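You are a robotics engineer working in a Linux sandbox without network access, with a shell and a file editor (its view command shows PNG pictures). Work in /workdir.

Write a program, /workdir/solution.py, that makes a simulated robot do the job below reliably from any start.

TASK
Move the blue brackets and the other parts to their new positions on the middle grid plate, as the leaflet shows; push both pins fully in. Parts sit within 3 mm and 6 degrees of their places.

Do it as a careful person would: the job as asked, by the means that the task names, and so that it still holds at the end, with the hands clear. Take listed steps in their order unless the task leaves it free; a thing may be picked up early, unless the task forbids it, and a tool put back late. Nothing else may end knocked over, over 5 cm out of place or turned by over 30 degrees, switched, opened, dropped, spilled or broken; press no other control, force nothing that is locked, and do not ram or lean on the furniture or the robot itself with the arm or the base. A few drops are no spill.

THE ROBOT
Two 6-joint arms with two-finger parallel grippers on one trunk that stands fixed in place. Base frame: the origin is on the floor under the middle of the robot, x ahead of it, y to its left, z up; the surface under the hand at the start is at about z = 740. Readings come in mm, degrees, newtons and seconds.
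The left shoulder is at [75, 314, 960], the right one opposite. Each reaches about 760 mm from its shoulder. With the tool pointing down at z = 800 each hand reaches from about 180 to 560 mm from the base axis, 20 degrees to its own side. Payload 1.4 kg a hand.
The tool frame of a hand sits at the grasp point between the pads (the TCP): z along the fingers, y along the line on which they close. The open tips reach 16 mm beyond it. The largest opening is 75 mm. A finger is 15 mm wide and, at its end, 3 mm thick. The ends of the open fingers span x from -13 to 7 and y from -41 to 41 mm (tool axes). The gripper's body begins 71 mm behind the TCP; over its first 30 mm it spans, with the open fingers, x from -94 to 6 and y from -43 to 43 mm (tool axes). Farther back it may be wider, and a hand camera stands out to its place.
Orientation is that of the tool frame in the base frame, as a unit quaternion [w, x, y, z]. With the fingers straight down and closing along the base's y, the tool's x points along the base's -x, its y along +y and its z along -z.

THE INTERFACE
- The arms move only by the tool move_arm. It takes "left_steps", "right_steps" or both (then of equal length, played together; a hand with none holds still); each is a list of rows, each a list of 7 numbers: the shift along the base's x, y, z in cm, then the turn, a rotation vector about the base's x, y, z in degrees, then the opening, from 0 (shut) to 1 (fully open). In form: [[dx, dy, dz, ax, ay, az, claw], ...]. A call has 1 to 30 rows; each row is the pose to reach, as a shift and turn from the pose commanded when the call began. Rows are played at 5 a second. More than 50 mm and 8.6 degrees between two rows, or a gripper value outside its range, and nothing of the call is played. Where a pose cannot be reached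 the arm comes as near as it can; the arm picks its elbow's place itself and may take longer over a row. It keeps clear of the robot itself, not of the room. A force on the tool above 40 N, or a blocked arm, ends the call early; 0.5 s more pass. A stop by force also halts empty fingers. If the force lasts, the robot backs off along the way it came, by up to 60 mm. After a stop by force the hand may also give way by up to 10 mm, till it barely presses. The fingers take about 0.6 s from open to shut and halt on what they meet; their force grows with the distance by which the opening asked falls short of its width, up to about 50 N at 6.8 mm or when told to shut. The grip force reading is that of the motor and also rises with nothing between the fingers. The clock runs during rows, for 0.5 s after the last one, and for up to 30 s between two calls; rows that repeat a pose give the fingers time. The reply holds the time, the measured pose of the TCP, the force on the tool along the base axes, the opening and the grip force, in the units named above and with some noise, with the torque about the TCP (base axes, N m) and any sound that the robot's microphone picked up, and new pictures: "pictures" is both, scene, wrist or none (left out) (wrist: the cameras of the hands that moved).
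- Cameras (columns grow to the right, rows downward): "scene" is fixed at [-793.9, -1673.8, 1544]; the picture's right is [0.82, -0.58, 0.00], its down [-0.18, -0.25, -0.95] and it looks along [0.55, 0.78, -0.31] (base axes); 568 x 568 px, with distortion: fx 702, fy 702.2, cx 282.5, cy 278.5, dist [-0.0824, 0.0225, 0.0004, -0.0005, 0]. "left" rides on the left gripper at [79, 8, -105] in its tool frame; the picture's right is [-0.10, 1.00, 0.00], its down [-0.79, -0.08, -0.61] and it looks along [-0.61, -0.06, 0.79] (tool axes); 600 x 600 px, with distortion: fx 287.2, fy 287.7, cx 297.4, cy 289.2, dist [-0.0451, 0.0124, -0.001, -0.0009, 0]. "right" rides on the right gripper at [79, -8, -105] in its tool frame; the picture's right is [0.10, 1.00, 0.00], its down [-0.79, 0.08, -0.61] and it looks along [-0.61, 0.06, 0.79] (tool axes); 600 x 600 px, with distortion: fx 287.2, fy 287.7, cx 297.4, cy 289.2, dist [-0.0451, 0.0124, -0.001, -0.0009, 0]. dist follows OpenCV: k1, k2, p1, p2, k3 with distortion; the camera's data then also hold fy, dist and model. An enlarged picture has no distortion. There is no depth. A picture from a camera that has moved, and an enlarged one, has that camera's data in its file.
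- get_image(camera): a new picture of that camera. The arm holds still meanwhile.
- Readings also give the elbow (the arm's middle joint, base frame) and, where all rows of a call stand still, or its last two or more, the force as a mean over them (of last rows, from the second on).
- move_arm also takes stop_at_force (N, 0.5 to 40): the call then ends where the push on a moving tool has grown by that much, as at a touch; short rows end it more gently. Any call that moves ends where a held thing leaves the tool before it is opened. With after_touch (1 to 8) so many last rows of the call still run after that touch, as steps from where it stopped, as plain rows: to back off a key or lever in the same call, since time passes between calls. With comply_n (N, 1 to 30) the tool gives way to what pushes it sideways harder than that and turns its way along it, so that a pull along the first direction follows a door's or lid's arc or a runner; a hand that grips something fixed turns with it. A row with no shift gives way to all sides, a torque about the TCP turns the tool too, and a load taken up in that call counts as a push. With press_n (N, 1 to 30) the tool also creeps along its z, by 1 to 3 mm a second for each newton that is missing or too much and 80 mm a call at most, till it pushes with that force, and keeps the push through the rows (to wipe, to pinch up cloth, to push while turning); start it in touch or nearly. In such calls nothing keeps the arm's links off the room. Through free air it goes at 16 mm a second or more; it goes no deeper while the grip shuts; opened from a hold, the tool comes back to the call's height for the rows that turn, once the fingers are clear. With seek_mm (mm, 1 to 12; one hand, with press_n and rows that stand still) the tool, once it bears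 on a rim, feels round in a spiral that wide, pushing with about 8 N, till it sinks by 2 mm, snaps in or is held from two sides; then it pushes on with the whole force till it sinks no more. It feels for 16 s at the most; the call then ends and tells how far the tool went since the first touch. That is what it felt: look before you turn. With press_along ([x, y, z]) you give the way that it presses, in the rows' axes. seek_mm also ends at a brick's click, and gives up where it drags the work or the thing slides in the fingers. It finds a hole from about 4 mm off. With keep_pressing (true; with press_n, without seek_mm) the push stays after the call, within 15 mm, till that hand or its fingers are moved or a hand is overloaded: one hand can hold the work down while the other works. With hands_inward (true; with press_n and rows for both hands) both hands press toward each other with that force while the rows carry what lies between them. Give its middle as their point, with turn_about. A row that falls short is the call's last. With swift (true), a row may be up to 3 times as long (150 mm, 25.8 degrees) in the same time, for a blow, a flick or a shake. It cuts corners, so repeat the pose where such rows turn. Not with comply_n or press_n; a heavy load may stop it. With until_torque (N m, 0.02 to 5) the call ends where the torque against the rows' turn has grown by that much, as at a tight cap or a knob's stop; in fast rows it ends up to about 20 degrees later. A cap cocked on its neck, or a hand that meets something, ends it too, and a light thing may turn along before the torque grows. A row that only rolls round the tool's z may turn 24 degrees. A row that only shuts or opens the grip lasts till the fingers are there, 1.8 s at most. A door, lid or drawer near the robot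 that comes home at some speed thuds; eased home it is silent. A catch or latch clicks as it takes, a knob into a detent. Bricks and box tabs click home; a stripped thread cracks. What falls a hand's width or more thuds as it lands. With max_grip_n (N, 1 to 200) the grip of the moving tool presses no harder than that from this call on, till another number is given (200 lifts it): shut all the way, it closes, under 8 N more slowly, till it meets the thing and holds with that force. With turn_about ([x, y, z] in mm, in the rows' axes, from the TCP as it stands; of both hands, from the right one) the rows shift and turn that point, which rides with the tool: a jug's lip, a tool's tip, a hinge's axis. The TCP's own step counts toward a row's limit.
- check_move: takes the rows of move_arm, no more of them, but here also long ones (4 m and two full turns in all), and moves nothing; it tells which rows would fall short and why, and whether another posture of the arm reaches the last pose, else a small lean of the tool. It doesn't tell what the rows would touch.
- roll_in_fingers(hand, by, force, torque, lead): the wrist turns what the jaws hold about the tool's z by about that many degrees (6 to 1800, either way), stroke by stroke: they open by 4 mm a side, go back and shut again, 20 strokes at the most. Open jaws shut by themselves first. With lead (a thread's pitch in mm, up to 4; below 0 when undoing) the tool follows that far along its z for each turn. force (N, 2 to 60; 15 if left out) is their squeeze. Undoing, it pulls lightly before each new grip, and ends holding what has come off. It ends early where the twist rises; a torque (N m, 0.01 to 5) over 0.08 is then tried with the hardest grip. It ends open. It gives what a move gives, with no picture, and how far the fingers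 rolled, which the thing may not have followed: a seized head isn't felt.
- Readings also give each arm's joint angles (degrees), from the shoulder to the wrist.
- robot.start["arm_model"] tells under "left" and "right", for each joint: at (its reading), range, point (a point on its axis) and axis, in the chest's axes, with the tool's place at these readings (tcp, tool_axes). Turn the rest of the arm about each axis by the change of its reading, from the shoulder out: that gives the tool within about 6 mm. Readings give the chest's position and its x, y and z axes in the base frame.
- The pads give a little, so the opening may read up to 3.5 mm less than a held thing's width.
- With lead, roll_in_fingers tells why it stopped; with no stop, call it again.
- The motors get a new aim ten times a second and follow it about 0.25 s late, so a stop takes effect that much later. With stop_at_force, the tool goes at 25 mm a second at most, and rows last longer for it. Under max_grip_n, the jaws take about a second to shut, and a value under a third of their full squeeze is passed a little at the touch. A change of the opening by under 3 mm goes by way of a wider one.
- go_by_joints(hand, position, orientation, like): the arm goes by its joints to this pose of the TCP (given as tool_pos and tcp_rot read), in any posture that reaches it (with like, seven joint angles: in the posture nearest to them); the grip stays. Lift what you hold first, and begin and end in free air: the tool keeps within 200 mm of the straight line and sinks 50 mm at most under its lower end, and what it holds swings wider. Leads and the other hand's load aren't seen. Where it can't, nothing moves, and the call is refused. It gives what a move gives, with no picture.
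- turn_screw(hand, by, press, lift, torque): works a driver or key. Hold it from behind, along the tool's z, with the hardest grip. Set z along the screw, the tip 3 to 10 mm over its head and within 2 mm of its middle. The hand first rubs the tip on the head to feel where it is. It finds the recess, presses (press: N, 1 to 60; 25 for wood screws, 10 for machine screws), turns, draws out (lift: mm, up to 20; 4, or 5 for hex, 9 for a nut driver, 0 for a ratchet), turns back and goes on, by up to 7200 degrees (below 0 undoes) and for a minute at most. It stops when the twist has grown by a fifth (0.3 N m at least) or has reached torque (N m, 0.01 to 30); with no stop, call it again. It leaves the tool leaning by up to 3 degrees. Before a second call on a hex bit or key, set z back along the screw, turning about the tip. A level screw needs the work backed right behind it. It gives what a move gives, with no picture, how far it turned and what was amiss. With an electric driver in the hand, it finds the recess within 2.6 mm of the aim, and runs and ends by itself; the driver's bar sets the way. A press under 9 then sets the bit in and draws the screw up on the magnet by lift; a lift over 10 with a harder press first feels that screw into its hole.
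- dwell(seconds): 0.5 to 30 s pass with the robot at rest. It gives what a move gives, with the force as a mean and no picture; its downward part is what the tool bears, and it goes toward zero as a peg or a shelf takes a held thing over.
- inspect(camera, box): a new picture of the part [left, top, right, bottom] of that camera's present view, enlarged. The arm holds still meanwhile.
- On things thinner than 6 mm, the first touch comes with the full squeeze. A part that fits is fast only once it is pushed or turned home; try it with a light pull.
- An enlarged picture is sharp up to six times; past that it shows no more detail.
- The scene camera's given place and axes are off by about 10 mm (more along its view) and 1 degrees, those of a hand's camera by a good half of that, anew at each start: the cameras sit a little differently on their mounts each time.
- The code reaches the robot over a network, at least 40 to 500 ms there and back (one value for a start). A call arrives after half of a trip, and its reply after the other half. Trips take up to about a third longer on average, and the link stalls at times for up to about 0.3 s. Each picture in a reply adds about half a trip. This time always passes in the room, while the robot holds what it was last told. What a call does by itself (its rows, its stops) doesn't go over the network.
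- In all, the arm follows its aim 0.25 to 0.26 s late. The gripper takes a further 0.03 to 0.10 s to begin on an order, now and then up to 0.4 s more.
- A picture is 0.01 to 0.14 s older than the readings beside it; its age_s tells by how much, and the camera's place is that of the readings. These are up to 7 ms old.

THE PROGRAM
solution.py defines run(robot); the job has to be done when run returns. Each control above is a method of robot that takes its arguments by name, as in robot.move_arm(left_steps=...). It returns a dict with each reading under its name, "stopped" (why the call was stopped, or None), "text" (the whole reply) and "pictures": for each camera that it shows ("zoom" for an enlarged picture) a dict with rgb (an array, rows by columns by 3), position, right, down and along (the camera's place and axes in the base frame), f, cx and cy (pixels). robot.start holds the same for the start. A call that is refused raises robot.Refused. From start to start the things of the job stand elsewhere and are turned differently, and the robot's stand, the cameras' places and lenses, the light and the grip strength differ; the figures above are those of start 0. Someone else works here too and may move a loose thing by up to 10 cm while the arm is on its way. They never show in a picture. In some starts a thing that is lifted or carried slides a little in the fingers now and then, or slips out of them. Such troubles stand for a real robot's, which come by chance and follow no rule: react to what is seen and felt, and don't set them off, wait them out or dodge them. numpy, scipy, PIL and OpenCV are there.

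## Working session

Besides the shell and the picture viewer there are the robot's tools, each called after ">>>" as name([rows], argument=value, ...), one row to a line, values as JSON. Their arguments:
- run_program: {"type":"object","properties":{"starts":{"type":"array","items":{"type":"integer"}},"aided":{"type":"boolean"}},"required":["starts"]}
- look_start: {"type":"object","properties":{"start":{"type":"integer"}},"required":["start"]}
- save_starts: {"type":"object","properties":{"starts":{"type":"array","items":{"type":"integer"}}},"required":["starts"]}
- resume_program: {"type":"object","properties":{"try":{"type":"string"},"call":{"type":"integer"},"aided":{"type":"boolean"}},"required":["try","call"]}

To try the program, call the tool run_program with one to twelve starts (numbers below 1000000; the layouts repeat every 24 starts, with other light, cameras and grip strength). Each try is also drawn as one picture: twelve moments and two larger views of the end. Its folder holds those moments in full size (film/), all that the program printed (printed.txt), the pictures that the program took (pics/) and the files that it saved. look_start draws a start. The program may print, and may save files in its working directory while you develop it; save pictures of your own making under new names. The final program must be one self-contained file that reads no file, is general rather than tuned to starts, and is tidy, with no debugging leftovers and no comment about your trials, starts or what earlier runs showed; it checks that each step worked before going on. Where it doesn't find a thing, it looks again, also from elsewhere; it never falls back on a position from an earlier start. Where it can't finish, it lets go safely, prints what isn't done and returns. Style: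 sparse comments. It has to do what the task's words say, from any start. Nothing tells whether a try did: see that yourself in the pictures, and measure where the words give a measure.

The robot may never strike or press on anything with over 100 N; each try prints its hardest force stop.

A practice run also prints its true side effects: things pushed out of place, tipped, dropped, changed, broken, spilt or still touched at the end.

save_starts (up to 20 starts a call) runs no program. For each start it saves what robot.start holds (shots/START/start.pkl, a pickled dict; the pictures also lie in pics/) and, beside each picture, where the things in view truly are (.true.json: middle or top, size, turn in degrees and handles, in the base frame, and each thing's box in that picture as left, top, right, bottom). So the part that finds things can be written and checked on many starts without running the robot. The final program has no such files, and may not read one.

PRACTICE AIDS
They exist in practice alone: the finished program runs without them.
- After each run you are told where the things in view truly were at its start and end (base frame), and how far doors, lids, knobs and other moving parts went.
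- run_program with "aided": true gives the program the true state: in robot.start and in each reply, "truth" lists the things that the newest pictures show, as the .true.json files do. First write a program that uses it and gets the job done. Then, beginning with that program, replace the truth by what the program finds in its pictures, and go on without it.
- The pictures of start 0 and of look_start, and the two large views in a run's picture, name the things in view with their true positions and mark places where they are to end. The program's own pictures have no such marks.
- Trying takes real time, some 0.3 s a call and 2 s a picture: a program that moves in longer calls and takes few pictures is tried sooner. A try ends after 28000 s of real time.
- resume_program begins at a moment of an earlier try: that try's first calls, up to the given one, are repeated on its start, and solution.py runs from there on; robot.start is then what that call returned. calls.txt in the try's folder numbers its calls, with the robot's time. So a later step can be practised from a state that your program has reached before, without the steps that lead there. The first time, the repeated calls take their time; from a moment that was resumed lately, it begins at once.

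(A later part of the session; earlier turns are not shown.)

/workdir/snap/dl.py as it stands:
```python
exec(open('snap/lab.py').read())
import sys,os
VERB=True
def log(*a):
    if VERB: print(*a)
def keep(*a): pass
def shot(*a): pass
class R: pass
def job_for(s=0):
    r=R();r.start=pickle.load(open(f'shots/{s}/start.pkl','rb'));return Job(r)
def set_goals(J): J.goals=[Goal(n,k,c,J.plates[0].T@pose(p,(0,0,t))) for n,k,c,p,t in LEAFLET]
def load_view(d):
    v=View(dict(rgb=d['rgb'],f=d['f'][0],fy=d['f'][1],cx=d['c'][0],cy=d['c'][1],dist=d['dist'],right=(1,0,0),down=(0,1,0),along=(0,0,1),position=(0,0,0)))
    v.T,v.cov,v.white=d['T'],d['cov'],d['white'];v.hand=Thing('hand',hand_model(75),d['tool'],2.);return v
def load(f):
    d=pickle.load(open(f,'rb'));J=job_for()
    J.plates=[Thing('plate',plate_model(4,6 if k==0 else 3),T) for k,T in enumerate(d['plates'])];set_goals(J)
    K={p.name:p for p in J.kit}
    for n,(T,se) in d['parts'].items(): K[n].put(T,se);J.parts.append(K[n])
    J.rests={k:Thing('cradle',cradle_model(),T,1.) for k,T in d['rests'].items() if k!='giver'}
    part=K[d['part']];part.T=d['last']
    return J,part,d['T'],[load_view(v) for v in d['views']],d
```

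```bash
cd /workdir; cat src/h_plan.py src/i_find.py
```

```text
# ---------------------------------------------------------------- planning

class Trouble(Exception):
    """A step didn't work; the part is looked for and the step is tried again."""


class Stuck(Exception):
    """The job cannot go on."""


class Part(Thing):
    """A part of the job. seated says that it sits in holes, so that its pose is exact."""

    def __init__(self, name, kind, colour):
        super().__init__(name, kind.model, None)
        self.kind, self.colour, self.seated, self.fell = kind, colour, False, False

    def put(self, T, seated=False):
        self.T, self.seated, self.fell, self.grow = T, seated, False, 0.0 if seated else 1.0


def clearance(points, obstacles, margins=0.0):
    """The least distance of the points from the table and the obstacles, beyond their margins."""
    lo, hi, depths = points.min(0), points.max(0), [points[:, 2] - TABLE]
    for thing in (TRUNK, *obstacles):
        if norm(thing.T[:3, 3] - thing.T[:3, 3].clip(lo, hi)) < thing.radius + 15:
            depths.append(thing.depth(points))
    return (np.min(depths, 0) - margins).min()


def approach(tool):
    """The steepest way to and from this tool pose that stays between the pads."""
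    return unit(UP - tool[2, 1] * tool[:3, 1] - 0.8 * abs(tool[2, 1]) * tool[:3, 2])


def stance_cost(arm, tool, opening, away, obstacles, ease):
    """How awkward it is to work at this tool pose and to leave it by the shift away; ease narrows the margins."""
    points = hand_points(opening)
    there = apply(tool, points)
    if there[:, 2].min() < TABLE - ease or arm.chain.slack(arm.chain.solve(tool)) < -8:
        return np.inf
    room = ease + clearance(there, obstacles, np.where(points[:, 2] > -3, -1, 2))
    if room < 1:
        return np.inf
    read = arm.reading_for(tool, 1)
    slack = ease + min(arm.chain.slack(arm.chain.solve(T)) for T in (read, nudge(read, away)))
    if slack < 0 or ease + clearance(np.vstack([there + 0.4 * away, there + away]), obstacles) < 0.5:
        return np.inf
    return 3 * np.exp(-slack / 4) + 3 * np.exp(-(room - 1) / 1.5) + tool[2, 1] ** 2


def best_stance(arm, kind, T, grasp, obstacles, seat, ease):
    """The cheapest of the part's equal poses for this grasp, with its cost; seat if it is put there."""
    G = grasp.holding if seat else grasp.taking
    options = [(option, tool) for option in (T @ turn for turn in kind.turns) for tool in [option @ G] if tool[2, 2] < -0.2]
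    options.sort(key=lambda pair: pair[1][2, 1] ** 2 - min(arm.chain.slack(arm.chain.solve(pair[1])), 25) / 50)
    best = np.inf, None
    for option, tool in options[:4]:
        away = T[:3, :3] @ (kind.lead + 10 * unit(kind.lead)) if seat else 24 * approach(tool)
        cost = stance_cost(arm, tool, grasp.opening, away, obstacles, ease)
        if cost < best[0] and (clearance(apply(tool, hand_points(grasp.width)), obstacles) > 1.5 - ease if seat
                               else not any(kind.meets(inv(option) @ nudge(tool, k * away), grasp.opening) for k in (0, 0.5))):
            best = cost, option
    return best


def hands_apart(first, second, rel):
    """Whether two hands with these openings keep clear, the second being at rel from the first."""
    return all(Thing("hand", hand_model(a, True), T).depth(hand_points(b), 5).min() > 4
               for a, b, T in ((first, second, inv(rel)), (second, first, rel)))


@lru_cache(None)
def offering_poses(arm):
    """Tool poses between the arms at which this arm has room to spare in all joints."""
    turns = itertools.product(range(0, 360, 20), range(-30, 91, 15), range(-75, 76, 15))
    poses = [pose(MEETING) @ tool_turn(*turn) for turn in turns]
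    return np.array([T for T in poses if arm.chain.slack(arm.chain.solve(T)) > 12])


Meeting = namedtuple("Meeting", "taker grasp tool")


class Planner:
    """Chooses hands and grasps for a move, by way of a parking place or a hand-over if need be."""

    def __init__(self, arms, kind, goal, stations, obstacles, failed):
        self.arms, self.kind, self.obstacles, self.failed = arms, kind, obstacles, failed
        self.goal, self.stations, self.known = goal, stations, {}

    def stance(self, arm, T, grasp, seat, ease=0.0):
        key = arm.hand, T.tobytes(), (grasp.holding if seat else grasp.taking).tobytes(), grasp.opening, seat, ease
            self.known[key] = best_stance(arm, self.kind, T, grasp, self.obstacles, seat, ease)

    def lifting(self, arm, T, grasp, ease=0.0):
        """The cost and the pose of a pick; grasps like those that have failed cost more."""
        cost, at = self.stance(arm, T, grasp, False, ease)
        if at is not None:
            cost += 1.5 * sum(hand is arm and norm(gap(old.taking, grasp.taking)) < 20 for hand, old in self.failed)
        return cost + grasp.cost, at

    def first_step(self, T):
        """The arm, the grasp and the pose by which to pick the part up, or None."""
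        return (self.take(T, self.kind.grasps, PARKING + 1.5, 0)[1] or self.take(T, self.kind.grasps, 13, 1)[1]
                or self.take(T, self.kind.all_grasps, 28, 2)[1])

    def any_grasp(self, T):
        """The easiest way to lift the part, wherever it can be taken from there."""
        best = np.inf, None
        for grasp, arm in itertools.product(self.kind.all_grasps, self.arms):
            if grasp.cost < best[0]:
                cost, at = self.lifting(arm, T, grasp, EASE)
                best = (cost, (arm, grasp, at)) if cost < best[0] else best
        return best[1]

    def take(self, T, grasps, limit, detours):
        best = limit, None
        for grasp, arm in itertools.product(grasps, self.arms):
            if grasp.cost < best[0]:
                cost, at = self.lifting(arm, T, grasp)
                if cost < best[0]:
                    rest, step = self.onward(arm, grasp, best[0] - cost, detours)
                    if step is not None:
                        best = cost + rest, (arm, grasp, at)
        return best

    def onward(self, arm, grasp, limit, detours, ease=0.0):
        """The cost and the next step with the part in hand: a pose to put it at, a meeting, or None."""
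        cost, at = self.stance(arm, self.goal, grasp, True, ease)
        sight = unit(apply(grasp.holding, arm.mount[:3, 3]) - self.kind.centre)
        edge_on = self.kind is STRIP and abs(sight[2]) < 0.33 - ease / 30
        best = (cost, at) if cost < limit and not edge_on else (limit, None)
        for rest, station in self.parking if detours > 0 and PARKING < best[0] else ():
            if rest < best[0]:
                cost, at = self.stance(arm, station, grasp, True, ease)
                best = (rest + cost, at) if rest + cost < best[0] else best
        for rest, taker, second in self.receiving if detours > 1 and HANDOVER < best[0] else ():
            if rest < best[0] - 1 and taker is not arm:
                tool = self.meet(arm, grasp, taker, second)
                if tool is not None:
                    return rest, Meeting(taker, second, tool)
        return best

    @cached_property
    def parking(self):
        routes = [(self.take(station, self.kind.grasps, 6, 0), station) for station in self.stations]
        return sorted(((PARKING + cost, station) for (cost, step), station in routes if step), key=lambda r: r[0])

    @cached_property
    def receiving(self):
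        """Grasps in which a hand can take the part over and get it to its goal, cheapest first."""
        options = []
        for grasp, arm in itertools.product(self.kind.all_grasps, self.arms):
            if grasp.cost < 3 and np.allclose(grasp.taking, grasp.holding) and sum(arm is o[1] for o in options) < 120:
                rest, step = self.onward(arm, grasp, 7, 1)
                if step is not None:
                    options += [(HANDOVER + grasp.cost + rest, arm, grasp._replace(holding=turn @ grasp.holding))
                                for turn in self.kind.turns[::len(self.kind.turns) // 12 or 1]]
        return sorted(options, key=lambda option: option[0])

    def meet(self, giver, first, taker, second):
        """Where the giver holds the part out so that the taker can come at it, or None."""
        rel = inv(first.holding) @ second.holding
        if rel[2, 2] > 0.5 or not all(
                hands_apart(first.width, second.opening, rel @ pose(-back * UP))
                and hands_apart(first.opening, second.width, pose(back * UP) @ rel) for back in (0, 15)):
            return None
        A = offering_poses(giver)
        B = A @ rel
        wrists = [T[:, :3, :3] @ arm.chain.wrist + T[:, :3, 3] for arm, T in ((giver, A), (taker, B))]
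        apart = (wrists[0] - wrists[1])[:, 1] * giver.side
        for k in np.argsort(-apart + 120 * np.maximum(A[:, 2, 2], B[:, 2, 2])):
            if apart[k] > 150 and B[k, 2, 2] < 0.1 and all(
                    arm.chain.slack(arm.chain.solve(T @ pose(-back * UP))) > 9
                    and clearance(apply(T, hand_points(WIDEST)), self.obstacles) > 12
                    for arm, T, back in ((taker, B[k], 0), (taker, B[k], 80), (giver, A[k], 60))):
                return A[k]
        return None


def joint_path(chain, knots):
    """Poses along straight runs in joint space that start and end gently."""
    poses = []
    for a, b in zip(knots, knots[1:]):
        probe = [chain.forward(a + (b - a) * t)[0] for t in np.linspace(0, 1, 7)]
        steps = np.array([gap(B, A) for A, B in zip(probe, probe[1:])])
        size = 6 * max(norm(steps[:, :3]).max() / 42, norm(steps[:, 3:]).max() / 7.5)
        if size > 0.02:
            t = np.linspace(0, np.pi, int(np.ceil(size * np.pi / 2)) + 2)[1:]
            poses += [chain.forward(a + (b - a) * s)[0] for s in (1 - np.cos(t)) / 2]
    return poses


def plan_travel(arm, goal, obstacles):
    """Commanded poses that take the tool to goal, over the obstacles."""
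    chain, first, last = arm.chain, arm.aim, arm.reading_for(goal)
    if chain.slack(chain.solve(last)) < -6:
        raise Trouble(f"the {arm.hand} hand can't reach there")
    points = hand_points(round(arm.width if arm.held else arm.opening))
    if arm.held:
        points = np.vstack([points, apply(arm.grip, arm.held.kind.points)])

    def joints(T, z=None):
        q = chain.solve(T) if z is None else chain.solve(nudge(T, UP * max(z - T[2, 3], 0)), LEAST_BEND + 6)
        return chain.within(q, 1 if z is None else 5)

    def room(T):
        return clearance(apply(nudge(T, arm.error(chain.solve(T))), points), obstacles)

    ends = [(T[:3, 3], room(T)) for T in (first, last)]
    tried = []
    for level in (None, *np.arange(20, 181, 25) + min(first[2, 3], last[2, 3])):
        via = [] if level is None else [joints(first, level), joints(last, level)]
        poses = joint_path(chain, [joints(first), *via, joints(last)]) or [last]
        spare = min(room(T) - min(14, *(r - 1.5 + 0.2 * norm(T[:3, 3] - p) for p, r in ends)) for T in poses)
        if spare >= 0:
            return poses
        tried.append((spare, poses))
    spare, poses = max(tried, key=lambda result: result[0])
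    if spare < -12:
        raise Trouble(f"there is no free way for the {arm.hand} hand")
    return poses


# ---------------------------------------------------------------- finding things by colour and silhouette

PLAIN = ("plain", "grey", "black")
TABLE_TINT = np.array([1.17, 1.0, 0.756])
Rim = namedtuple("Rim", "normals offsets free")
Rim.__doc__ = "Planes through a lens that touch a patch of colour; free where nothing hides its edge."


def widen(mask, pixels):
    size = 2 * int(pixels) + 1
    return cv2.dilate(np.uint8(mask), cv2.getStructuringElement(cv2.MORPH_ELLIPSE, (size, size))) > 0


def silhouette(view, things):
    mask = np.zeros(view.rgb.shape[:2], np.uint8)
    for P in (apply(thing.T, solid.points) for thing in things for solid in thing.solids):
        if ((P - view.eye) @ view.T[:3, 2]).min() > 5:
            cv2.fillConvexPoly(mask, cv2.convexHull(np.int32(np.round(view.project(P)))), 1)
    return mask > 0


def table_colour(view, things):
    """The colour of the bare table, against which all others are told."""
    P = box(np.arange(300, 700, 12), np.arange(-520, 521, 12), [TABLE])
    uv = view.project(P)
    uv = uv[view.inside(uv) & ((P - view.eye) @ view.T[:3, 2] > 0)]
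    colours = view.sample(uv[None])[0][~silhouette(view, things)[tuple(uv.astype(int).T[::-1])]]
    warmth = (colours[:, 0] + 3) / (colours[:, 2] + 3)
    return np.median(colours[warmth > 0.85 * np.percentile(warmth, 80)], axis=0)


def coloured(view, colour):
    r, g, b = np.moveaxis(view.smooth / view.white * TABLE_TINT, -1, 0)
    blue = (b - g > 0.2) & (b > 1.5 * g)
    plain = (b > 0.76 * r) & ~blue
    return {"blue": blue, "red": r - 1.17 * g > 0.25, "yellow": 0.756 * g - b > 0.08,
            "plain": plain, "grey": plain & (g > 0.55), "black": plain & (g < 0.55)}[colour]


def patches(mask, least, glue=False):
    """The patches of at least that many pixels that are connected by mask or glue, largest first."""
    count, labels = cv2.connectedComponents(np.uint8(mask | glue))
    sizes = np.bincount(labels[mask], minlength=count)
    return [mask & (labels == k) for k in np.argsort(-sizes)[:12] if sizes[k] >= least]


def rim_of(view, patch, hidden):
    uv = cv2.convexHull(cv2.findNonZero(np.uint8(patch)))[:, 0]
    rays = view.rays(uv)
    axis = unit(rays.mean(0))
    u = unit(np.cross(axis, view.T[:3, 1]))
    out = arc(1) @ np.array([u, np.cross(axis, u)])
    reach = rays @ out.T / (rays @ axis)[:, None]
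    normals = unit(out - (reach.max(0) + 0.5 / view.f[0])[:, None] * axis)
    free = ~widen(hidden, 3)[uv[:, 1], uv[:, 0]] & view.inside(uv)
    return Rim(normals, normals @ view.eye, free[reach.argmax(0)])


def misfit(rims, corners, R, at=None, slack=2.0):
    """How badly the corners, turned by each R, fill the rims, at their best places or at given ones."""
    N, offsets, free = (np.concatenate(rows) for rows in zip(*rims, Rim([-0.15 * UP], [-0.15 * (TABLE + 14)], [True])))
    want = offsets - (np.float32(N @ R) @ np.float32(corners.T)).max(2)
    weight, places = np.tile(0.02 + free, (len(R), 1)), at
    for _ in range(4 if at is None else 1):
        if at is None:
            A = N.T * weight[:, None]
            places = np.linalg.solve(A @ N, A @ want[..., None])[..., 0]
        miss = (want - places @ N.T) / slack
        counts = free | (miss > 0)
        weight = (counts + 0.002) / (1 + miss ** 2)
    return np.log1p((miss * counts) ** 2).mean(1), places


def as_poses(R, places):
    T = np.tile(np.eye(4), (len(R), 1, 1))
    T[:, :3, :3], T[:, :3, 3] = R, places
    return T


def guesses(rims, kind, count):
    """Distinct poses of a part that best fill the rims, each with its misfit."""
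    rng = np.random.default_rng(0)
    R = Rotation.from_quat(rng.standard_normal((2500, 4))).as_matrix()
    same = np.array(kind.turns)[:, :3, :3]
    for jitter in (9, 5, 2.5, 1.2, 0):
        cost, places = misfit(rims, kind.body, R)
        best = []
        for k in np.argsort(cost)[:600]:
            if len(best) < (count if jitter == 0 else 2 * count + 8) and (
                    not best or np.einsum("nij,sij->ns", R[best], R[k] @ same).max() < 2.8):
                best.append(k)
        if jitter:
            turns = Rotation.from_rotvec(jitter * rng.standard_normal((30, 3)) * (np.arange(30) > 0)[:, None], degrees=True)
            R = (turns.as_matrix()[:, None] @ R[best]).reshape(-1, 3, 3)
    return list(zip(cost[best], as_poses(R[best], places[best])))


def moved_pivot(cov, shift):
    """A pose's covariance about a pivot that lies that much farther on."""
    A = np.eye(6)
    A[:3, 3:] = np.radians(np.cross(np.eye(3), shift)).T
    return A @ cov @ A.T


def refine(view, thing, cov, others, step=3):
    """Fits a thing whose pose has that covariance; returns its new pose and covariance, and the fit."""
    pivot = apply(thing.T, thing.solids[0].centre)
    both = cov + moved_pivot(view.cov, pivot - view.eye)
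    fit = Fit(view, [thing], [view.hand, *others], pivot, both, step)
    gain = cov @ np.linalg.inv(both)
    move = nudge(pose(pivot), gain @ fit.nudge) @ pose(-pivot)
    return move @ thing.T, cov - gain @ (both - fit.cov) @ gain.T, fit


def refine_in(views, thing, cov, others, step=3):
    """Fits a thing in several views; returns its pose, and the points that lie on edges and in sight."""
    for widened in (cov, cov / 4):
        fits, left = [], widened
        for view in views:
            T, narrowed, fit = refine(view, thing, left, others, step)
            fits.append(fit)
            if fit.support > 0.3:
                thing, left = thing.at(T), 1.5 * narrowed
    return thing.T, sum(fit.support * fit.count for fit in fits), max(sum(fit.count for fit in fits), 1)
```

```bash
cd /workdir; cat src/j_bench.py
```

```text
# ---------------------------------------------------------------- the bench: what is where

SIGHTLINES = (12, 250), (28, 250), (44, 250), (44, 340), (57, 300), (57, 400)
Verdict = namedtuple("Verdict", "score support T")


def holes_of(plate):
    return [piece for piece in plate.model if isinstance(piece, Ring)]


def seats_on(plate, kind):
    """The poses in which a part of this kind has its pegs in the plate's holes."""
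    holes = [ring.centre for ring in holes_of(plate)]
    if kind is PILLAR:
        return [plate.T @ pose(hole) for hole in holes]
    return [plate.T @ pose((a + b) / 2, (0, 0, 90 * (a[0] == b[0]))) for a, b in itertools.combinations(holes, 2)
            if kind in (RISER, BRACKET) and norm(a - b) == PITCH]


class Bench:
    """The scene as far as it is known, and the looking that keeps it so."""

    def __init__(self, robot):
        self.robot = robot
        self.arms = [Arm(robot, hand) for hand in ("left", "right")]
        self.plates, self.parts, self.rests, self.goals = [], [], {}, []

    def things(self, *without):
        return [t for t in (*self.plates, *self.parts, *self.rests.values()) if t not in without]

    def lose(self, part):
        self.parts = [other for other in self.parts if other is not part]

    def check_hold(self, arm):
        if arm.held and arm.width < max(arm.held_width - 7, 1.5):
            part, arm.held, part.fell = arm.held, None, True
            self.lose(part)
            raise Trouble(f"the {part.name} slipped out of the fingers")

    def travel(self, arm, goal, opening=None, picture=True):
        for other in self.arms:
            if other is not arm and not other.held and norm(gap(other.T, other.home)[:3]) > 60:
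                other.play(plan_travel(other, other.home, self.things()))
        arm.opening = arm.opening if opening is None else opening
        for _ in range(3):
            poses = plan_travel(arm, goal, self.things(arm.held))
            reply = arm.play(poses + poses[-1:], picture=picture)
            if arm.held:
                arm.held.put(arm.T @ arm.grip)
                self.check_hold(arm)
            if reply["stopped"]:
                arm.shift(15 * UP)
            elif norm(gap(poses[-1], arm.read)[:3]) > 25:
                arm.unbend()
            else:
                arm.lag = 0.35 * gap(arm.aim, arm.read)
                return reply
        raise Trouble("the arm is blocked on its way")

    def calibrate(self, arm, view):
        """Finds the camera's place on its hand from the open fingers."""
        view.T = arm.mount
        fit = Fit(view, [Thing("fingers", finger_edges(arm.width), np.eye(4))], [], view.eye, arm.mount_cov, 3)
        log('cal', arm.hand, round(fit.support, 2), fit.nudge)  #dev
        if fit.support > 0.7:
            arm.mount, arm.mount_cov = inv(fit.move) @ arm.mount, 1.5 * fit.cov

    def look(self, arm, reply=None):
        """A picture, placed by the plates and the seated parts in it."""
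        view = View(reply["pictures"][arm.hand]) if reply and arm.hand in reply["pictures"] else arm.snap()

        def follow():
            view.T, view.hand = arm.T @ arm.mount, Thing("hand", hand_model(round(arm.width)), arm.T, 2.0)
            if arm.held:
                arm.held.put(arm.T @ arm.grip)

        follow()
        marks = self.plates + [part for part in self.parts if part.seated]
        for wider in (1, 12):
            fit = Fit(view, marks, [view.hand, *self.things(*marks)], arm.T[:3, 3], arm.doubt * wider, 7)
            if fit.count < 40 or fit.support > 0.65:
                break
        log('   look', arm.hand, fit.count, round(fit.support, 2), wider, gap(inv(fit.move) @ arm.T, arm.T))  #dev
        if fit.count >= 40 and fit.support > 0.55:
            arm.cov[21:, 21:] *= wider
            arm.learn(inv(fit.move) @ arm.T, np.linalg.inv(fit.info + np.linalg.inv(arm.doubt)))
            follow()
        view.cov = moved_pivot(arm.doubt, view.eye - arm.T[:3, 3]) + spread([0.2] * 3 + [0.03] * 3)
        view.white = arm.white = table_colour(view, [view.hand]) if arm.white is None else arm.white
        return view

    def tour(self, stops):
        """Yields the arm and its picture for each of the stops that it can get to."""
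        for arm, tool in stops:
            try:
                yield arm, self.look(arm, self.travel(arm, tool, WIDEST))
            except Trouble as trouble:
                print(f"Leaving out one view, since {trouble}.")

    def close_up(self, arm, view, part, centre):
        """An enlarged picture of the part's surroundings in the view that the arm has now."""
        size = min(view.rgb.shape[:2])
        half = min(max(view.f[0] * (part.kind.radius + 30) / norm(centre - view.eye), 70), size / 2)
        u, v = np.clip(view.project(centre), half, size - half)
        frame = [int(k) for k in (u - half, v - half, u + half, v + half)]
        zoom = View(self.robot.inspect(camera=arm.hand, box=frame)["pictures"]["zoom"])
        zoom.T, zoom.cov, zoom.hand, zoom.white = view.T @ inv(view.read) @ zoom.read, view.cov, view.hand, view.white
        return zoom

    def viewpoints(self, part, centre, count):
        """Arms and tool poses that show a spot from well differing sides."""
        options = []
        around = centre + box(*[(-5, 5)] * 2, [4])
        for arm, yaw, (slant, distance) in itertools.product(self.arms, range(-100, 101, 20), SIGHTLINES):
            ray = tool_turn(yaw, slant)[:3, 2]
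            eye, tool = centre - distance * ray, tool_turn(yaw, slant - 18)
            tool[:3, 3] = eye - apply(tool, arm.mount[:3, 3])
            slack = arm.chain.slack(arm.chain.solve(tool))
            if slack > 2:
                hidden = np.any([thing.hides(eye, around, 0) for thing in self.things(part)], 0).mean()
                cost = (hidden + np.exp(-slack / 5) + abs(yaw) / 400 + abs(slant - 30) / 150 + distance / 250
                        + norm(tool[:3, 3] - arm.aim[:3, 3]) / 1500)
                options.append((cost, arm, tool, ray))
        chosen = []
        while options and len(chosen) < count:
            chosen.append(min(options, key=lambda option: option[0] + sum(
                2 * np.exp(-norm(option[3] - ray) / 0.4) + 0.3 * (option[1] is not arm) for _, arm, _, ray in chosen)))
        return [(arm, tool) for _, arm, tool, _ in chosen]

    def overviews(self):
        """Arms and tool poses from which the whole table is seen, in rounds from differing places."""
        for x, z, lean, turn in ((430, 1000, 15, 0), (470, 980, 22, 25), (340, 1000, 3, 0), (460, 1000, 5, -25)):
            yield [(arm, pose((x, arm.side * y, z)) @ tool_turn(-arm.side * turn, lean))
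                   for arm, row in ((self.arms[1], (60, 310)), (self.arms[0], (130, 380))) for y in row]

    def find_plate(self, views, size, colour):
        """Adds a plate with so many holes, if one of the views shows it."""
        model, level = plate_model(*size), TABLE + 20
        corners = model[0].points[model[0].points[:, 2] > (-1 if colour == "grey" else -21)]
        turns = Rotation.from_rotvec(np.arange(-90, 90, 2)[:, None] * UP, degrees=True).as_matrix()
        found = []
        for view in views:
            hidden = widen(silhouette(view, [view.hand, *self.plates]), 4)
            for patch in patches(cv2.erode(np.uint8(coloured(view, colour) & ~hidden), None) > 0, 2500):
                rim = rim_of(view, widen(patch, 1), hidden)
                cost, places = misfit([rim], corners, turns, slack=4)
                T = as_poses(turns, places)[cost.argmin()]
                if abs(T[2, 3] - level) < 60:
                    T[:3, 3] = view.on_level(view.project(T[:3, 3]), level)[0]
                    found.append((cost.min() + 2 * (1 - rim.free.mean()), T, view))
        for cost, T, view in sorted(found, key=lambda option: option[0])[:3]:
            plate = Thing("plate", model, T)
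            T, _, fit = refine(view, plate, spread([9, 9, 0, 0, 0, 3]), self.plates, 5)
            log('plate', colour, round(cost, 2), plate.T[:3, 3], T[:3, 3], fit.count, round(fit.support, 2))  #dev
            if fit.support > 0.6 and fit.count > 120:
                plate.T = refine_in(views, plate.at(T), spread([3, 3, 0, 0, 0, 1]), self.plates, 5)[0]
                self.plates.append(plate)
                return

    def showing(self, view, part):
        """The patches that may be the part, and where it would be hidden."""
        scale = view.f[0] / norm(view.on_level([(view.rgb.shape[1] / 2, view.rgb.shape[0] / 3)], TABLE)[0] - view.eye)
        known = widen(silhouette(view, [other for other in self.parts if other is not part]), 1 + 1.5 * scale)
        hidden = widen(silhouette(view, [view.hand]), 2 + 3 * scale) | known
        own = coloured(view, part.colour)
        mask, tops = coloured(view, "plain") if part.colour in PLAIN else own, np.zeros_like(own)
        for plate in self.plates if part.colour in PLAIN else ():
            corners = box(*plate.solids[0].points[:, :2].max(0)[:, None] * (-1, 1), [0])
            spots = [*(ring.centre for ring in holes_of(plate)), *(corners - 9 * np.sign(corners))]
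            top = silhouette(view, [Thing("top", [Solid(np.vstack([corners, corners - UP]) * 0.975)], plate.T)])
            hidden |= widen(silhouette(view, [plate]), 1 + 2 * scale) & ~top
            hidden |= silhouette(view, [Thing("hole", [HOLE], plate.T @ pose(spot)) for spot in spots])
            tops |= top
        # On a plate a plain part may have the plate's own tone, so there its edges stand for it.
        edges = widen((view.edge_distance.min(0) == 0) & tops & ~hidden & ~widen(~mask | known, 1 + 3 * scale), 1)
        mask = edges | (cv2.morphologyEx(np.uint8(mask & ~hidden & ~tops), cv2.MORPH_OPEN, np.ones((2 + int(scale),) * 2)) > 0)
        glue = widen(mask, 1 + 2 * scale) | widen(edges, 9 * scale)
        return [patch for patch in patches(mask, 60 * scale ** 2, glue) if own[patch].mean() > 0.25], hidden

    def seats(self, kind):
        return [T for plate in self.plates for T in seats_on(plate, kind)] + [goal.T for goal in self.goals if goal.kind is kind]

    def settle_in(self, part, T):
        """Notes where a part is, with what it must be resting on."""
        seat = min(self.seats(part.kind), key=lambda seat: norm(apply(seat - T, part.kind.centre)))
        near = part.kind.apart(T, seat) < part.kind.snug
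        part.put(seat if near else T, near)
        self.lose(part)
        self.parts.append(part)
        self.rests.pop(part.name, None)
        if part.kind is PIN and 0.2 < T[2, 0] < 0.4 and T[2, 3] < TABLE + 28:
            yaw = np.degrees(np.arctan2(T[1, 0], T[0, 0]))
            self.rests[part.name] = Thing("cradle", cradle_model(), pose((*T[:2, 3], TABLE), (0, 0, yaw)), 1.0)

    def find_seated(self, part, views):
        """Looks for the part in the holes of the plates."""
        seats = np.array(self.seats(part.kind))
        options = []
        for view in views:
            found, hidden = self.showing(view, part)
            for rim in (rim_of(view, patch, hidden) for patch in found):
                cost = misfit([rim], part.kind.body, seats[:, :3, :3], seats[:, :3, 3], 3)[0]
                options.append((cost.min() + 2 * (1 - rim.free.mean()), seats[cost.argmin()], view))
        for cost, seat, view in sorted(options, key=lambda option: option[0])[:3]:
            fit = refine(view, part.at(seat), spread([0.7] * 6), self.things(part), 2)[2]
            log('seated', part.name, round(cost, 2), seat[:3, 3], fit.count, round(fit.support, 2))  #dev
            if cost < 0.8 and fit.support > 0.6:
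                self.settle_in(part, seat)
                return True
        return False

    def sightings(self, part, views):
        """Rough poses at which the views may show the part, likeliest first."""
        options = []
        for view in views:
            found, hidden = self.showing(view, part)
            for patch in found:
                rim, uv = rim_of(view, patch, hidden), cv2.findNonZero(np.uint8(patch))[:, 0]
                spots = view.on_level(uv[::len(uv) // 50 + 1], TABLE + 20)
                size = norm(spots - spots.mean(0)).max() / part.kind.radius
                if 0.15 < size < 2 and (WORKSPACE[0] < spots.mean(0)[:2]).all() and (spots.mean(0)[:2] < WORKSPACE[1]).all():
                    cost, T = guesses([rim], part.kind, 1)[0]
                    height = apply(T, part.kind.corners)[:, 2].min() - TABLE
                    drop, ray = height - np.clip(height, 0, 24), unit(apply(T, part.kind.centre) - view.eye)
                    options.append((cost + (1 - rim.free.mean()) + (drop / 50) ** 2, nudge(T, -drop * ray / ray[2])))
        log('sightings', part.name, [(round(float(c), 2), T[:3, 3]) for c, T in sorted(options, key=lambda option: option[0])[:4]])  #dev
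        return [T for cost, T in sorted(options, key=lambda option: option[0]) if cost < 1.5][:3]

    def study(self, part, rough):
        """Looks at a sighting from three sides; says whether it is the part, and notes its pose."""
        centre = apply(rough, part.kind.centre)
        views = [self.close_up(arm, view, part, centre) for arm, view in self.tour(self.viewpoints(part, centre, 3))]
        keep('study', self, part, rough, views)  #dev
        T = self.pose_from(views, part, rough)
        if T is not None:
            self.settle_in(part, T)
            shot(self, views[0])  #dev
        return T is not None

    def fillings(self, views, part, rough):
        """Poses in which the part fills its patches of colour near the rough pose."""
        options, shown = [], [self.showing(view, part) for view in views]
        for margin, count in ((10, 1), (3, 8)):
            rims = []
            for view, (found, hidden) in zip(views, shown):
                expected = widen(silhouette(view, [part.at(rough)]), margin * view.f[0] / norm(rough[:3, 3] - view.eye))
                inside = [(patch & expected).sum() for patch in found]
                if any(inside):
                    own = [patch for patch, n in zip(found, inside) if n == max(inside) or n > 0.8 * patch.sum() and count > 1]
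                    rims.append(rim_of(view, np.any(own, 0), hidden))
            if rims:
                options = guesses(rims, part.kind, count)
                rough = options[0][1]
        return [T for _, T in options]

    def pose_from(self, views, part, rough):
        """The pose that the edges in the views bear out best, if one does; the search widens while none does."""
        others, centre = self.things(part, self.rests.get(part.name)), pose(part.kind.centre)
        close, wide = [2.5, 2.5, 2.5, 4, 4, 4], [part.kind.radius / 7, 5, 5, 10, 3, 3]

        def judge(T, sigmas):
            T, hits, count = refine_in(views, part.at(T), spread(sigmas, T), others, 5)
            sunk = max(-clearance(apply(T, part.kind.body), self.plates) - 2, 0)
            log('   guess', T[:3, 3], T[:3, 2], round(hits - count * (0.45 + 0.03 * sunk)), round(hits / count, 2), count)  #dev
            return Verdict(hits - count * (0.45 + 0.03 * sunk), hits / count, T)

        def ranked(verdicts):
            return sorted(verdicts, key=lambda verdict: -verdict.score)

        seeds = ranked(judge(T, close) for T in self.fillings(views, part, rough))
        verdicts = ranked([*seeds, judge(rough, close), *(
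            judge(goal.T, wide) for goal in self.goals
            if goal.kind is part.kind and norm(gap(goal.T, rough)[:2]) < part.kind.radius + 20)])
        for seed in seeds[:3]:
            if verdicts[0].support < 0.9:
                rolled = [seed.T @ centre @ pose(turn=(roll, 0, 0)) @ inv(centre) for roll in range(0, 180, 30)]
                verdicts = ranked(verdicts + [judge(T, wide) for T in rolled])
        return verdicts[0].T if verdicts[0].support > 0.8 and verdicts[0].score > 40 else None

    def find(self, part, views=()):
        """Looks for a part in the given views, round its last place, then all over the table."""
        self.lose(part)
        rounds = list(self.overviews())
        if part.T is not None:
            if not part.fell and self.study(part, part.T):
                return
            spot = np.r_[apply(part.T, part.kind.centre)[:2], TABLE + 70]
            rounds.insert(0, self.viewpoints(part, spot, 2))
        for stops in [(), *rounds]:
            views = [view for _, view in self.tour(stops)] or views
            keep('views', self, part, None, views)  #dev
            if part.kind in (RISER, BRACKET, PILLAR) and part.T is None and self.find_seated(part, views):
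                return
            if any(self.study(part, rough) for rough in self.sightings(part, views)):
                return
        raise Stuck(f"the {part.name} is nowhere to be seen")

    def survey(self):
        """Finds the three plates; returns the views that were taken."""
        for arm in self.arms:
            self.calibrate(arm, View(self.robot.start["pictures"][arm.hand]))
        views = []
        for stops in self.overviews():
            for arm, tool in stops:
                reply = self.travel(arm, tool, WIDEST)
                self.calibrate(arm, View(reply["pictures"][arm.hand]))
                if not self.plates:
                    self.find_plate([self.look(arm, reply)], (4, 6), "grey")
                if self.plates:
                    views.append(self.look(arm, reply))
            for _ in range(3 - len(self.plates)):
                self.find_plate(views, (4, 3), "black")
            if len(self.plates) == 3:
                return views
        raise Stuck("the three grid plates aren't to be seen")
```

```bash
cd /workdir; cat src/k_hands.py src/m_job.py
```

```text
# ---------------------------------------------------------------- handling

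class Hands(Bench):
    """Picking, handing over and placing."""

    def refit(self, view, part, cov, pivot):
        return Fit(view, [part], [view.hand, *self.things(part, self.rests.get(part.name))], pivot, cov, 3)

    def see_held(self, arm, reply):
        """Measures how the part lies in the fingers."""
        self.check_hold(arm)
        view, part, pad = self.look(arm, reply), arm.held, apply(arm.T, PAD)
        axes = np.kron(np.eye(2), arm.T[:3, :3])
        fit = self.refit(view, part, axes @ arm.grip_cov @ axes.T + spread([0.4, 0.3, 0.4, 0.4, 0.6, 0.3], arm.T), pad)
        if fit.support < 0.85:
            wide = self.refit(view, part, spread([6, 1, 6, 5, 10, 2], arm.T), pad)
            fit = wide if wide.support > fit.support + 0.08 else fit
        log('   held', part.name, fit.count, round(fit.support, 2), (fit.nudge.reshape(2, 3) @ arm.T[:3, :3]).ravel(), 'w', arm.width, 'F', arm.force)  #dev
        if fit.support > 0.4:
            part.put(fit.move @ part.T)
            arm.grip, arm.grip_cov = inv(arm.T) @ part.T, axes.T @ fit.cov @ axes
        shot(self, view)  #dev

    def shut_on(self, arm, part, grasp):
        """Shuts the fingers; the pads centre the part and lay it flat between them."""
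        arm.play([arm.aim] * 5, opening=0)
        log('   shut', gap(arm.T, part.T @ grasp.taking), arm.force, arm.width, 'for', grasp.width)  #dev
        if not max(grasp.width - 7, 1.5) < arm.width < grasp.width + 9:
            arm.play([arm.aim] * 3, opening=grasp.opening)
            raise Trouble(f"the fingers didn't get hold of the {part.name}")
        off = gap(inv(arm.T) @ part.T @ grasp.taking @ pose(PAD), pose(PAD)) * (1, 0, 1, 0, 1, 0)
        arm.held, arm.held_width = part, min(grasp.width, arm.width + 3)
        arm.grip = nudge(pose(PAD), off) @ pose(-PAD) @ inv(grasp.holding)
        arm.grip_cov = spread([1.3, 0.6, 1.3, 1.2, 2, 0.8])

    def reach(self, arm, tool):
        for _ in range(3):
            if norm(gap(tool, arm.T)[:3]) < 1.2:
                return
            arm.correct(tool, step=5)

    def pick(self, arm, part, grasp):
        way = approach(part.T @ grasp.taking)
        view = self.look(arm, self.travel(arm, nudge(part.T @ grasp.taking, 26 * way), grasp.opening))
        doubt = spread([0.5] * 6 if part.seated else [2.5, 2.5, 1, 1, 1, 2])
        T, _, fit = refine(view, part, doubt, self.things(part, self.rests.get(part.name)))
        log('   there', fit.count, round(fit.support, 2), gap(T, part.T))  #dev
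        shot(self, view)  #dev
        if fit.count > 20 and fit.support < 0.6:
            raise Trouble(f"the {part.name} is no longer where it was")
        if not part.seated:
            part.put(T)
        tool = part.T @ grasp.taking
        arm.correct(nudge(tool, 10 * way))
        self.reach(arm, tool)
        log('   at grasp', gap(arm.T, tool), arm.force)  #dev
        self.shut_on(arm, part, grasp)
        part.put(part.T)
        self.see_held(arm, arm.shift(22 * UP, step=4, picture=True))

    def hand_over(self, giver, meeting):
        part, taker, grasp = giver.held, meeting.taker, meeting.grasp._replace(taking=meeting.grasp.holding)
        self.see_held(giver, self.travel(giver, meeting.tool))
        hand = self.rests["giver"] = Thing("hand", hand_model(round(giver.width), True), giver.T, 2.0)
        try:
            reply = self.travel(taker, part.T @ grasp.taking @ pose(-80 * UP), grasp.opening)
            for back, doubt in ((50, 6), (25, 3), (10, 2), (0, 1.5)):
                giver.take(reply)
                self.check_hold(giver)
                view = self.look(taker, reply)
                fit = self.refit(view, part, spread([doubt] * 3 + [doubt / 2] * 3), apply(part.T, part.kind.centre))
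                log('   offered', fit.count, round(fit.support, 2), fit.nudge, taker.force, giver.force)  #dev
                if fit.support > 0.5:
                    part.T, hand.T = fit.move @ part.T, fit.move @ hand.T
                shot(self, view)  #dev
                reply = taker.correct(part.T @ grasp.taking @ pose(-back * UP), step=4, picture=back > 0)
            self.reach(taker, part.T @ grasp.taking)
            self.shut_on(taker, part, grasp)
            giver.play([giver.aim] * 3, opening=min(giver.width + 14, WIDEST))
            giver.held = None
            giver.shift(-60 * giver.T[:3, 2], step=6)
            giver.shift((0, 70 * giver.side, 0))
        finally:
            del self.rests["giver"]
            if giver.held:
                taker.shift(-80 * taker.T[:3, 2], step=6)
        giver.play(plan_travel(giver, giver.home, [*self.things(), Thing("hand", hand_model(WIDEST, True), taker.T)]))
        self.see_held(taker, None)

    def let_go(self, arm, opening):
        arm.play([arm.aim] * 3, opening=opening)
        arm.held = None
        arm.shift(30 * approach(arm.T), step=6)

    def place(self, arm, goal, opening):
        """Lines the held part up before its seat and feeds it in, looking after each step."""
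        part, kind = arm.held, arm.held.kind
        out, clear = goal[:3, :3] @ unit(kind.lead), norm(kind.lead)

        def tool_at(distance):
            return nudge(goal, out * distance) @ inv(arm.grip)

        def watch(reply):
            self.see_held(arm, reply)
            miss = apply(part.T, kind.mates) - apply(goal, kind.mates)
            log('   off', gap(part.T, goal), reply["stopped"], 'lag', gap(arm.aim, arm.read)[:3])  #dev
            return norm(np.cross(miss, out)).max(), (miss @ out).max()

        def go(distance, pressing=(0, 0, 0)):
            return watch(arm.correct(tool_at(distance), pressing, step=3, picture=True))

        watch(self.travel(arm, tool_at(clear + 14)))
        for _ in range(4):
            for _ in range(4):
                aside, height = go(clear + 3)
                if aside < 2 and height < clear + 7:
                    break
            for k, depth in enumerate(kind.feed):
                aside, height = go(depth, out * (k > 0))
                if height < kind.down and aside < kind.play or height - depth > 11:
                    break
            if height < kind.down + 2.5 and aside < kind.play + 0.6:
                break
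            log('   again', aside, height)  #dev
            arm.shift(out * (clear + 4 - depth), step=4)
        else:
            raise Trouble(f"the {part.name} won't go into its seat")
        if height - depth > 5:
            arm.shift(out * (height - depth - 3))
        self.let_go(arm, opening)
        part.put(nudge(goal, out * max(height, 0)) if kind is PIN else goal)

    def push_home(self, pin, goal):
        """Presses on the pin's head with the shut fingertips till it stops."""
        axis = goal[:3, 0]
        out = max((goal[:3, 3] - pin.T[:3, 3]) @ axis, 4)
        turn = tool_turn(np.degrees(np.arctan2(axis[1], axis[0])), 38)
        home = pose(apply(goal, (-16, 0, 0)) - 5 * UP - apply(turn, (-8.2, 0, 16))) @ turn
        arm = max(self.arms, key=lambda arm: min(arm.chain.slack(arm.chain.solve(home)), 12) - norm(gap(arm.aim, home)[:3]) / 100)
        self.look(arm, self.travel(arm, nudge(home, 16 * UP - (out + 22) * axis), 0))
        for beyond in (-out - 16, -out - 5, 7, 15):
            self.look(arm, arm.correct(nudge(home, beyond * axis), axis * (beyond > 7), step=3, picture=True))
            log('   pushed', gap(arm.T, home), 'lag', gap(arm.aim, arm.read)[:3], arm.force)  #dev
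        arm.shift(-32 * axis, step=5)
        pin.put(goal)

    def lay_down(self, arm):
        """Lays the held part on the freest spot of the table before the plates."""
        part, others = arm.held, self.things(arm.held)
        points = np.vstack([hand_points(WIDEST), apply(arm.grip, part.kind.corners)])
        options = []
        for x, y, yaw in itertools.product((290, 340), range(-200, 201, 50), (-40, 0, 40)):
            tool = pose((x, y, 0)) @ tool_turn(yaw, 10)
            tool[2, 3] = TABLE + 1.5 - apply(tool, points)[:, 2].min()
            room = min(thing.depth(apply(tool, points), 40).min() for thing in others)
            options.append((min(room, 2 * arm.chain.slack(arm.chain.solve(tool))) + 5 * np.random.random(), tool))
        tool = max(options, key=lambda option: option[0])[1]
        self.look(arm, self.travel(arm, nudge(tool, 25 * UP)))
        arm.correct(tool, step=3)
        part.put(arm.T @ arm.grip)
        self.let_go(arm, min(arm.width + 18, WIDEST))
        self.lose(part)

    def confirm(self, part, seat):
        """Checks in a close picture that the part sits in that seat."""
        centre = apply(seat, part.kind.centre)
        doubt = spread({LINK: [2, 0.7, 0.5, 0.5, 0.3, 0.5], PIN: [2, 0.4, 0.4, 0, 0.5, 0.5]}.get(part.kind, [0.7] * 6), seat)
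        for arm, view in self.tour(self.viewpoints(part, centre, 2)):
            view = self.close_up(arm, view, part, centre)
            T, _, fit = refine(view, part.at(seat), doubt, self.things(part, self.rests.get(part.name)), 4)
            log('   confirm', part.name, fit.count, round(fit.support, 2), gap(T, seat))  #dev
            keep('confirm', self, part, seat, [view])  #dev
            shot(self, view)  #dev
            if fit.support > 0.6 and part.kind.apart(T, seat) < part.kind.snug:
                return self.settle_in(part, seat)
        raise Trouble(f"the {part.name} doesn't seem to sit in its place")


# ---------------------------------------------------------------- the job

Goal = namedtuple("Goal", "name kind colour T")
# The leaflet's steps in order: x, y, height and turn on the middle plate, seen from its front.
LEAFLET = [
    ("yellow riser", RISER, "yellow", (25, -50, 0), 90),
    ("red riser", RISER, "red", (25, 100, 0), 90),
    ("first bracket", BRACKET, "blue", (25, -50, 20), 90),
    ("second bracket", BRACKET, "blue", (25, 100, 20), 90),
    ("link", LINK, "grey", (25, 25, 29), 90),
    ("first pin", PIN, "plain", (11, -50, 42), 0),
    ("second pin", PIN, "plain", (11, 100, 42), 0),
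    ("third bracket", BRACKET, "blue", (-50, -125, 0), 0),
    ("first pillar", PILLAR, "yellow", (-75, 75, 0), 0),
    ("second pillar", PILLAR, "yellow", (-75, -25, 0), 0),
    ("strip", STRIP, "black", (-75, 25, 18.2), 90),
]


class Job(Hands):
    def __init__(self, robot):
        super().__init__(robot)
        self.kit = [Part(name, kind, colour) for name, kind, colour, _, _ in LEAFLET]
        self.failed = []

    def filled(self, goal):
        return any(part.seated and part.kind is goal.kind and part.colour == goal.colour
                   and part.kind.apart(part.T, goal.T) < 1 for part in self.parts)

    def planner(self, part, goal):
        middle, others = self.plates[0], self.things(part, self.rests.get("giver"))
        stations = seats_on(middle, part.kind)
        if part.kind is LINK:
            stations = [middle.T @ pose((-50, y, 0), (0, 0, 90)) for y in (-40, 0)]
        stations = [T for T in stations if part.kind.apart(T, part.T) > 5 and all(
            other.depth(apply(T, part.kind.points)).min() > 5 for other in self.parts if other is not part)]
        stations.sort(key=lambda T: norm(T[:3, 3] - MEETING))
        return Planner(self.arms, part.kind, goal.T, stations[:10], others, self.failed)

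    def choose(self, goal):
        """Of the parts that suit a goal and aren't in place yet, the one that is easiest to bring."""
        spare = [part for part in self.kit if part.kind is goal.kind and part.colour == goal.colour
                 and not (part.seated and any(part.kind.apart(part.T, other.T) < 1 for other in self.goals))]
        if len(spare) == 1:
            return spare[0]
        return min(spare, key=lambda part: self.planner(part, goal).take(part.T, part.kind.grasps, 6, 0)[0]
                   + norm(part.T[:3, 3] - goal.T[:3, 3]) / 500)

    def carry(self, part, goal):
        """Takes the part to its goal, or to a place from which it can be taken there."""
        planner = self.planner(part, goal)
        step = planner.first_step(part.T) or planner.any_grasp(part.T)
        if step is None:
            raise Stuck(f"the {part.name} lies where the fingers can't take it")
        arm, grasp, part.T = step
        log(part.name, '->', goal.name, arm.hand, describe(grasp, part.T, planner.onward(arm, grasp, 28, 2)[1]), 'call', len(self.robot.calls))  #dev
        self.failed = [*self.failed, (arm, grasp)]
        self.pick(arm, part, grasp)
        target = planner.onward(arm, grasp._replace(holding=inv(arm.grip)), 28, 2, EASE)[1]
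        if isinstance(target, Meeting):
            log('   now', describe(grasp, part.T, target))  #dev
            self.hand_over(arm, target)
            arm, grasp = target.taker, target.grasp
            target = planner.onward(arm, grasp._replace(holding=inv(arm.grip)), 28, 1, EASE)[1]
        if target is None:
            log('   laying down')  #dev
            return self.lay_down(arm)
        self.place(arm, target, grasp.opening)
        self.failed = []
        if part.kind is PIN:
            self.push_home(part, goal.T)
        if part.kind is not LINK or LINK.apart(target, goal.T) < 1:
            self.confirm(part, target)

    def fill(self, goal, part):
        tip = apply(inv(goal.T), apply(part.T, [(0, 0, 0), (31, 0, 0)]))
        if part.kind is PIN and norm(tip[:, 1:]).max() < 4 and tip[1, 0] > 3:
            self.push_home(part, goal.T)
            self.confirm(part, goal.T)
        else:
            self.carry(part, goal)

    def free_hands(self):
        for arm in self.arms:
            if arm.held:
                try:
                    self.lay_down(arm)
                except Trouble as trouble:
                    print(f"{trouble}.")
                    if arm.held:
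                        self.let_go(arm, WIDEST)
            if arm.T[2, 3] < MEETING[2] - 10:
                arm.shift(min(MEETING[2] - arm.T[2, 3], 60) * approach(arm.T), step=6)

    def complete(self, goal):
        part = None
        for _ in range(ATTEMPTS):
            try:
                for lost in [other for other in self.kit if other not in self.parts]:
                    self.find(lost)
                if not self.filled(goal):
                    part = part or self.choose(goal)
                    self.fill(goal, part)
                if self.filled(goal):
                    return
            except (Trouble, self.robot.Refused) as trouble:
                print(f"Looking again, since {trouble}.")
                log('TROUBLE', trouble, len(self.robot.calls))  #dev
                self.free_hands()
                self.lose(part)
        raise Stuck(f"the {goal.name} could not be put in its place")

    def work(self):
        views = self.survey()
        self.goals = [Goal(name, kind, colour, self.plates[0].T @ pose(place, (0, 0, turn)))
                      for name, kind, colour, place, turn in LEAFLET]
        for part in sorted(self.kit, key=lambda part: (part.colour in PLAIN, -part.kind.radius)):
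            self.find(part, views)
        for goal in self.goals:
            if skip(self, goal): continue  #dev
            self.complete(goal)

    def withdraw(self):
        self.free_hands()
        for arm in self.arms:
            arm.play(plan_travel(arm, arm.home, self.things()), opening=WIDEST)


def run(robot):
    job = Job(robot)
    for stage in (job.work, job.withdraw):
        try:
            stage()
        except Exception as reason:
            print(f"Stopped: {reason}.")
            log(traceback.format_exc())  #dev
    undone = [goal.name for goal in job.goals if not job.filled(goal)] if job.goals else ["the whole job"]
    print(f"Not done: {', '.join(undone)}." if undone else "All parts are in place and both pins are home.")
```

```bash
cd /workdir; cat dl.py lg.sh ed.py w5.py w7.py; ls runs; ls shots | head -50
```

```text
exec(open('lab.py').read())
import sys,os
VERB=True
def log(*a):
    if VERB: print(*a)
def keep(*a): pass
def shot(*a): pass
class R: pass
def job_for(s=0):
    r=R();r.start=pickle.load(open(f'shots/{s}/start.pkl','rb'));return Job(r)
def set_goals(J): J.goals=[Goal(n,k,c,J.plates[0].T@pose(p,(0,0,t))) for n,k,c,p,t in LEAFLET]
def load_view(d):
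    v=View(dict(rgb=d['rgb'],f=d['f'][0],fy=d['f'][1],cx=d['c'][0],cy=d['c'][1],dist=d['dist'],right=(1,0,0),down=(0,1,0),along=(0,0,1),position=(0,0,0)))
    v.T,v.cov,v.white=d['T'],d['cov'],d['white'];v.hand=Thing('hand',hand_model(75),d['tool'],2.);return v
def load(f):
    d=pickle.load(open(f,'rb'));J=job_for()
    J.plates=[Thing('plate',plate_model(4,6 if k==0 else 3),T) for k,T in enumerate(d['plates'])];set_goals(J)
    K={p.name:p for p in J.kit}
    for n,(T,se) in d['parts'].items(): K[n].put(T,se);J.parts.append(K[n])
    J.rests={k:Thing('cradle',cradle_model(),T,1.) for k,T in d['rests'].items() if k!='giver'}
    part=K[d['part']];part.T=d['last']
    return J,part,d['T'],[load_view(v) for v in d['views']],d
#!/bin/bash
# lg.sh run [pattern to drop]
grep -v "${2:-   look\|   held\|   off\|guess\|^cal\|^seated\|views\]\|^plate\|at grasp\|pushed}" runs/$1/log.txt | sed 's/  */ /g' | cut -c1-${3:-210}
def sub(f,a,b,n=1):
    f='/workdir/src/'+f
    s=open(f).read(); assert s.count(a)>=1,(f,a); assert n==0 or s.count(a)==1,(f,a,'many'); open(f,'w').write(s.replace(a,b))
def between(f,a,b,new):
    f='/workdir/src/'+f
    s=open(f).read(); i=s.index(a); j=s.index(b,i) if b else len(s); open(f,'w').write(s[:i]+new+s[j:])
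exec(open('dl.py').read())
ims=[]
for f in sys.argv[1:]:
    J,part,rough,views,d=load(f)
    print('rough',rough[:3,3],'last',part.T[:3,3])
    T=J.pose_from(views,part,rough);print(None if T is None else T[:3,3])
    for v in views:
        found,hidden=J.showing(v,part)
        im=draw(v,[part.at(T)] if T is not None else [],[v.hand,*J.things(part)],rot=False).copy()
        for p in found: im[p]=im[p]//2+np.array([120,0,0],np.uint8)
        ims.append(cv2.resize(im[::-1,::-1],(440,440)))
save('o.png',tile(ims,3))
# show masks for 'views' files
exec(open('dl.py').read())
ims=[]
for f in sys.argv[1:]:
    J,part,rough,views,d=load(f)
    J.sightings(part,views)
    for v in views[:3]:
        found,hidden=J.showing(v,part)
        im=(255*(v.rgb/255)**.7).astype(np.uint8)
        for k,p in enumerate(found): im[p]=im[p]//2+np.array([(120,0,0),(0,120,0),(0,0,120),(120,120,0),(120,0,120)][k%5],np.uint8)
        ims.append(cv2.resize(im[::-1,::-1][130:],(600,470)))
save('o.png',tile(ims,2))
002_start1
004_start0
005_start0
006_start0
007_start2
008_start1
008_start10
008_start11
008_start12
008_start2
008_start3
008_start4
008_start5
008_start6
008_start7
008_start8
008_start9
009_start10
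009_start3
010_start3
011_start0
012_start0
012_start1
013_start2
013_start3
013_start4
013_start5
013_start6
013_start7
013_start8
013_start9
014_start13
014_start14
015_start13
016_start15
016_start16
017_start15
017_start17
018_start17
018_start18
018_start19
018_start21
019_start20
019_start22
019_start23
019_start24
019_start25
019_start26
019_start39
019_start43
0
1
10
11
12
13
14
15
16
17
18
19
2
20
21
22
23
24
25
3
4
48
5
6
7
8
9
```

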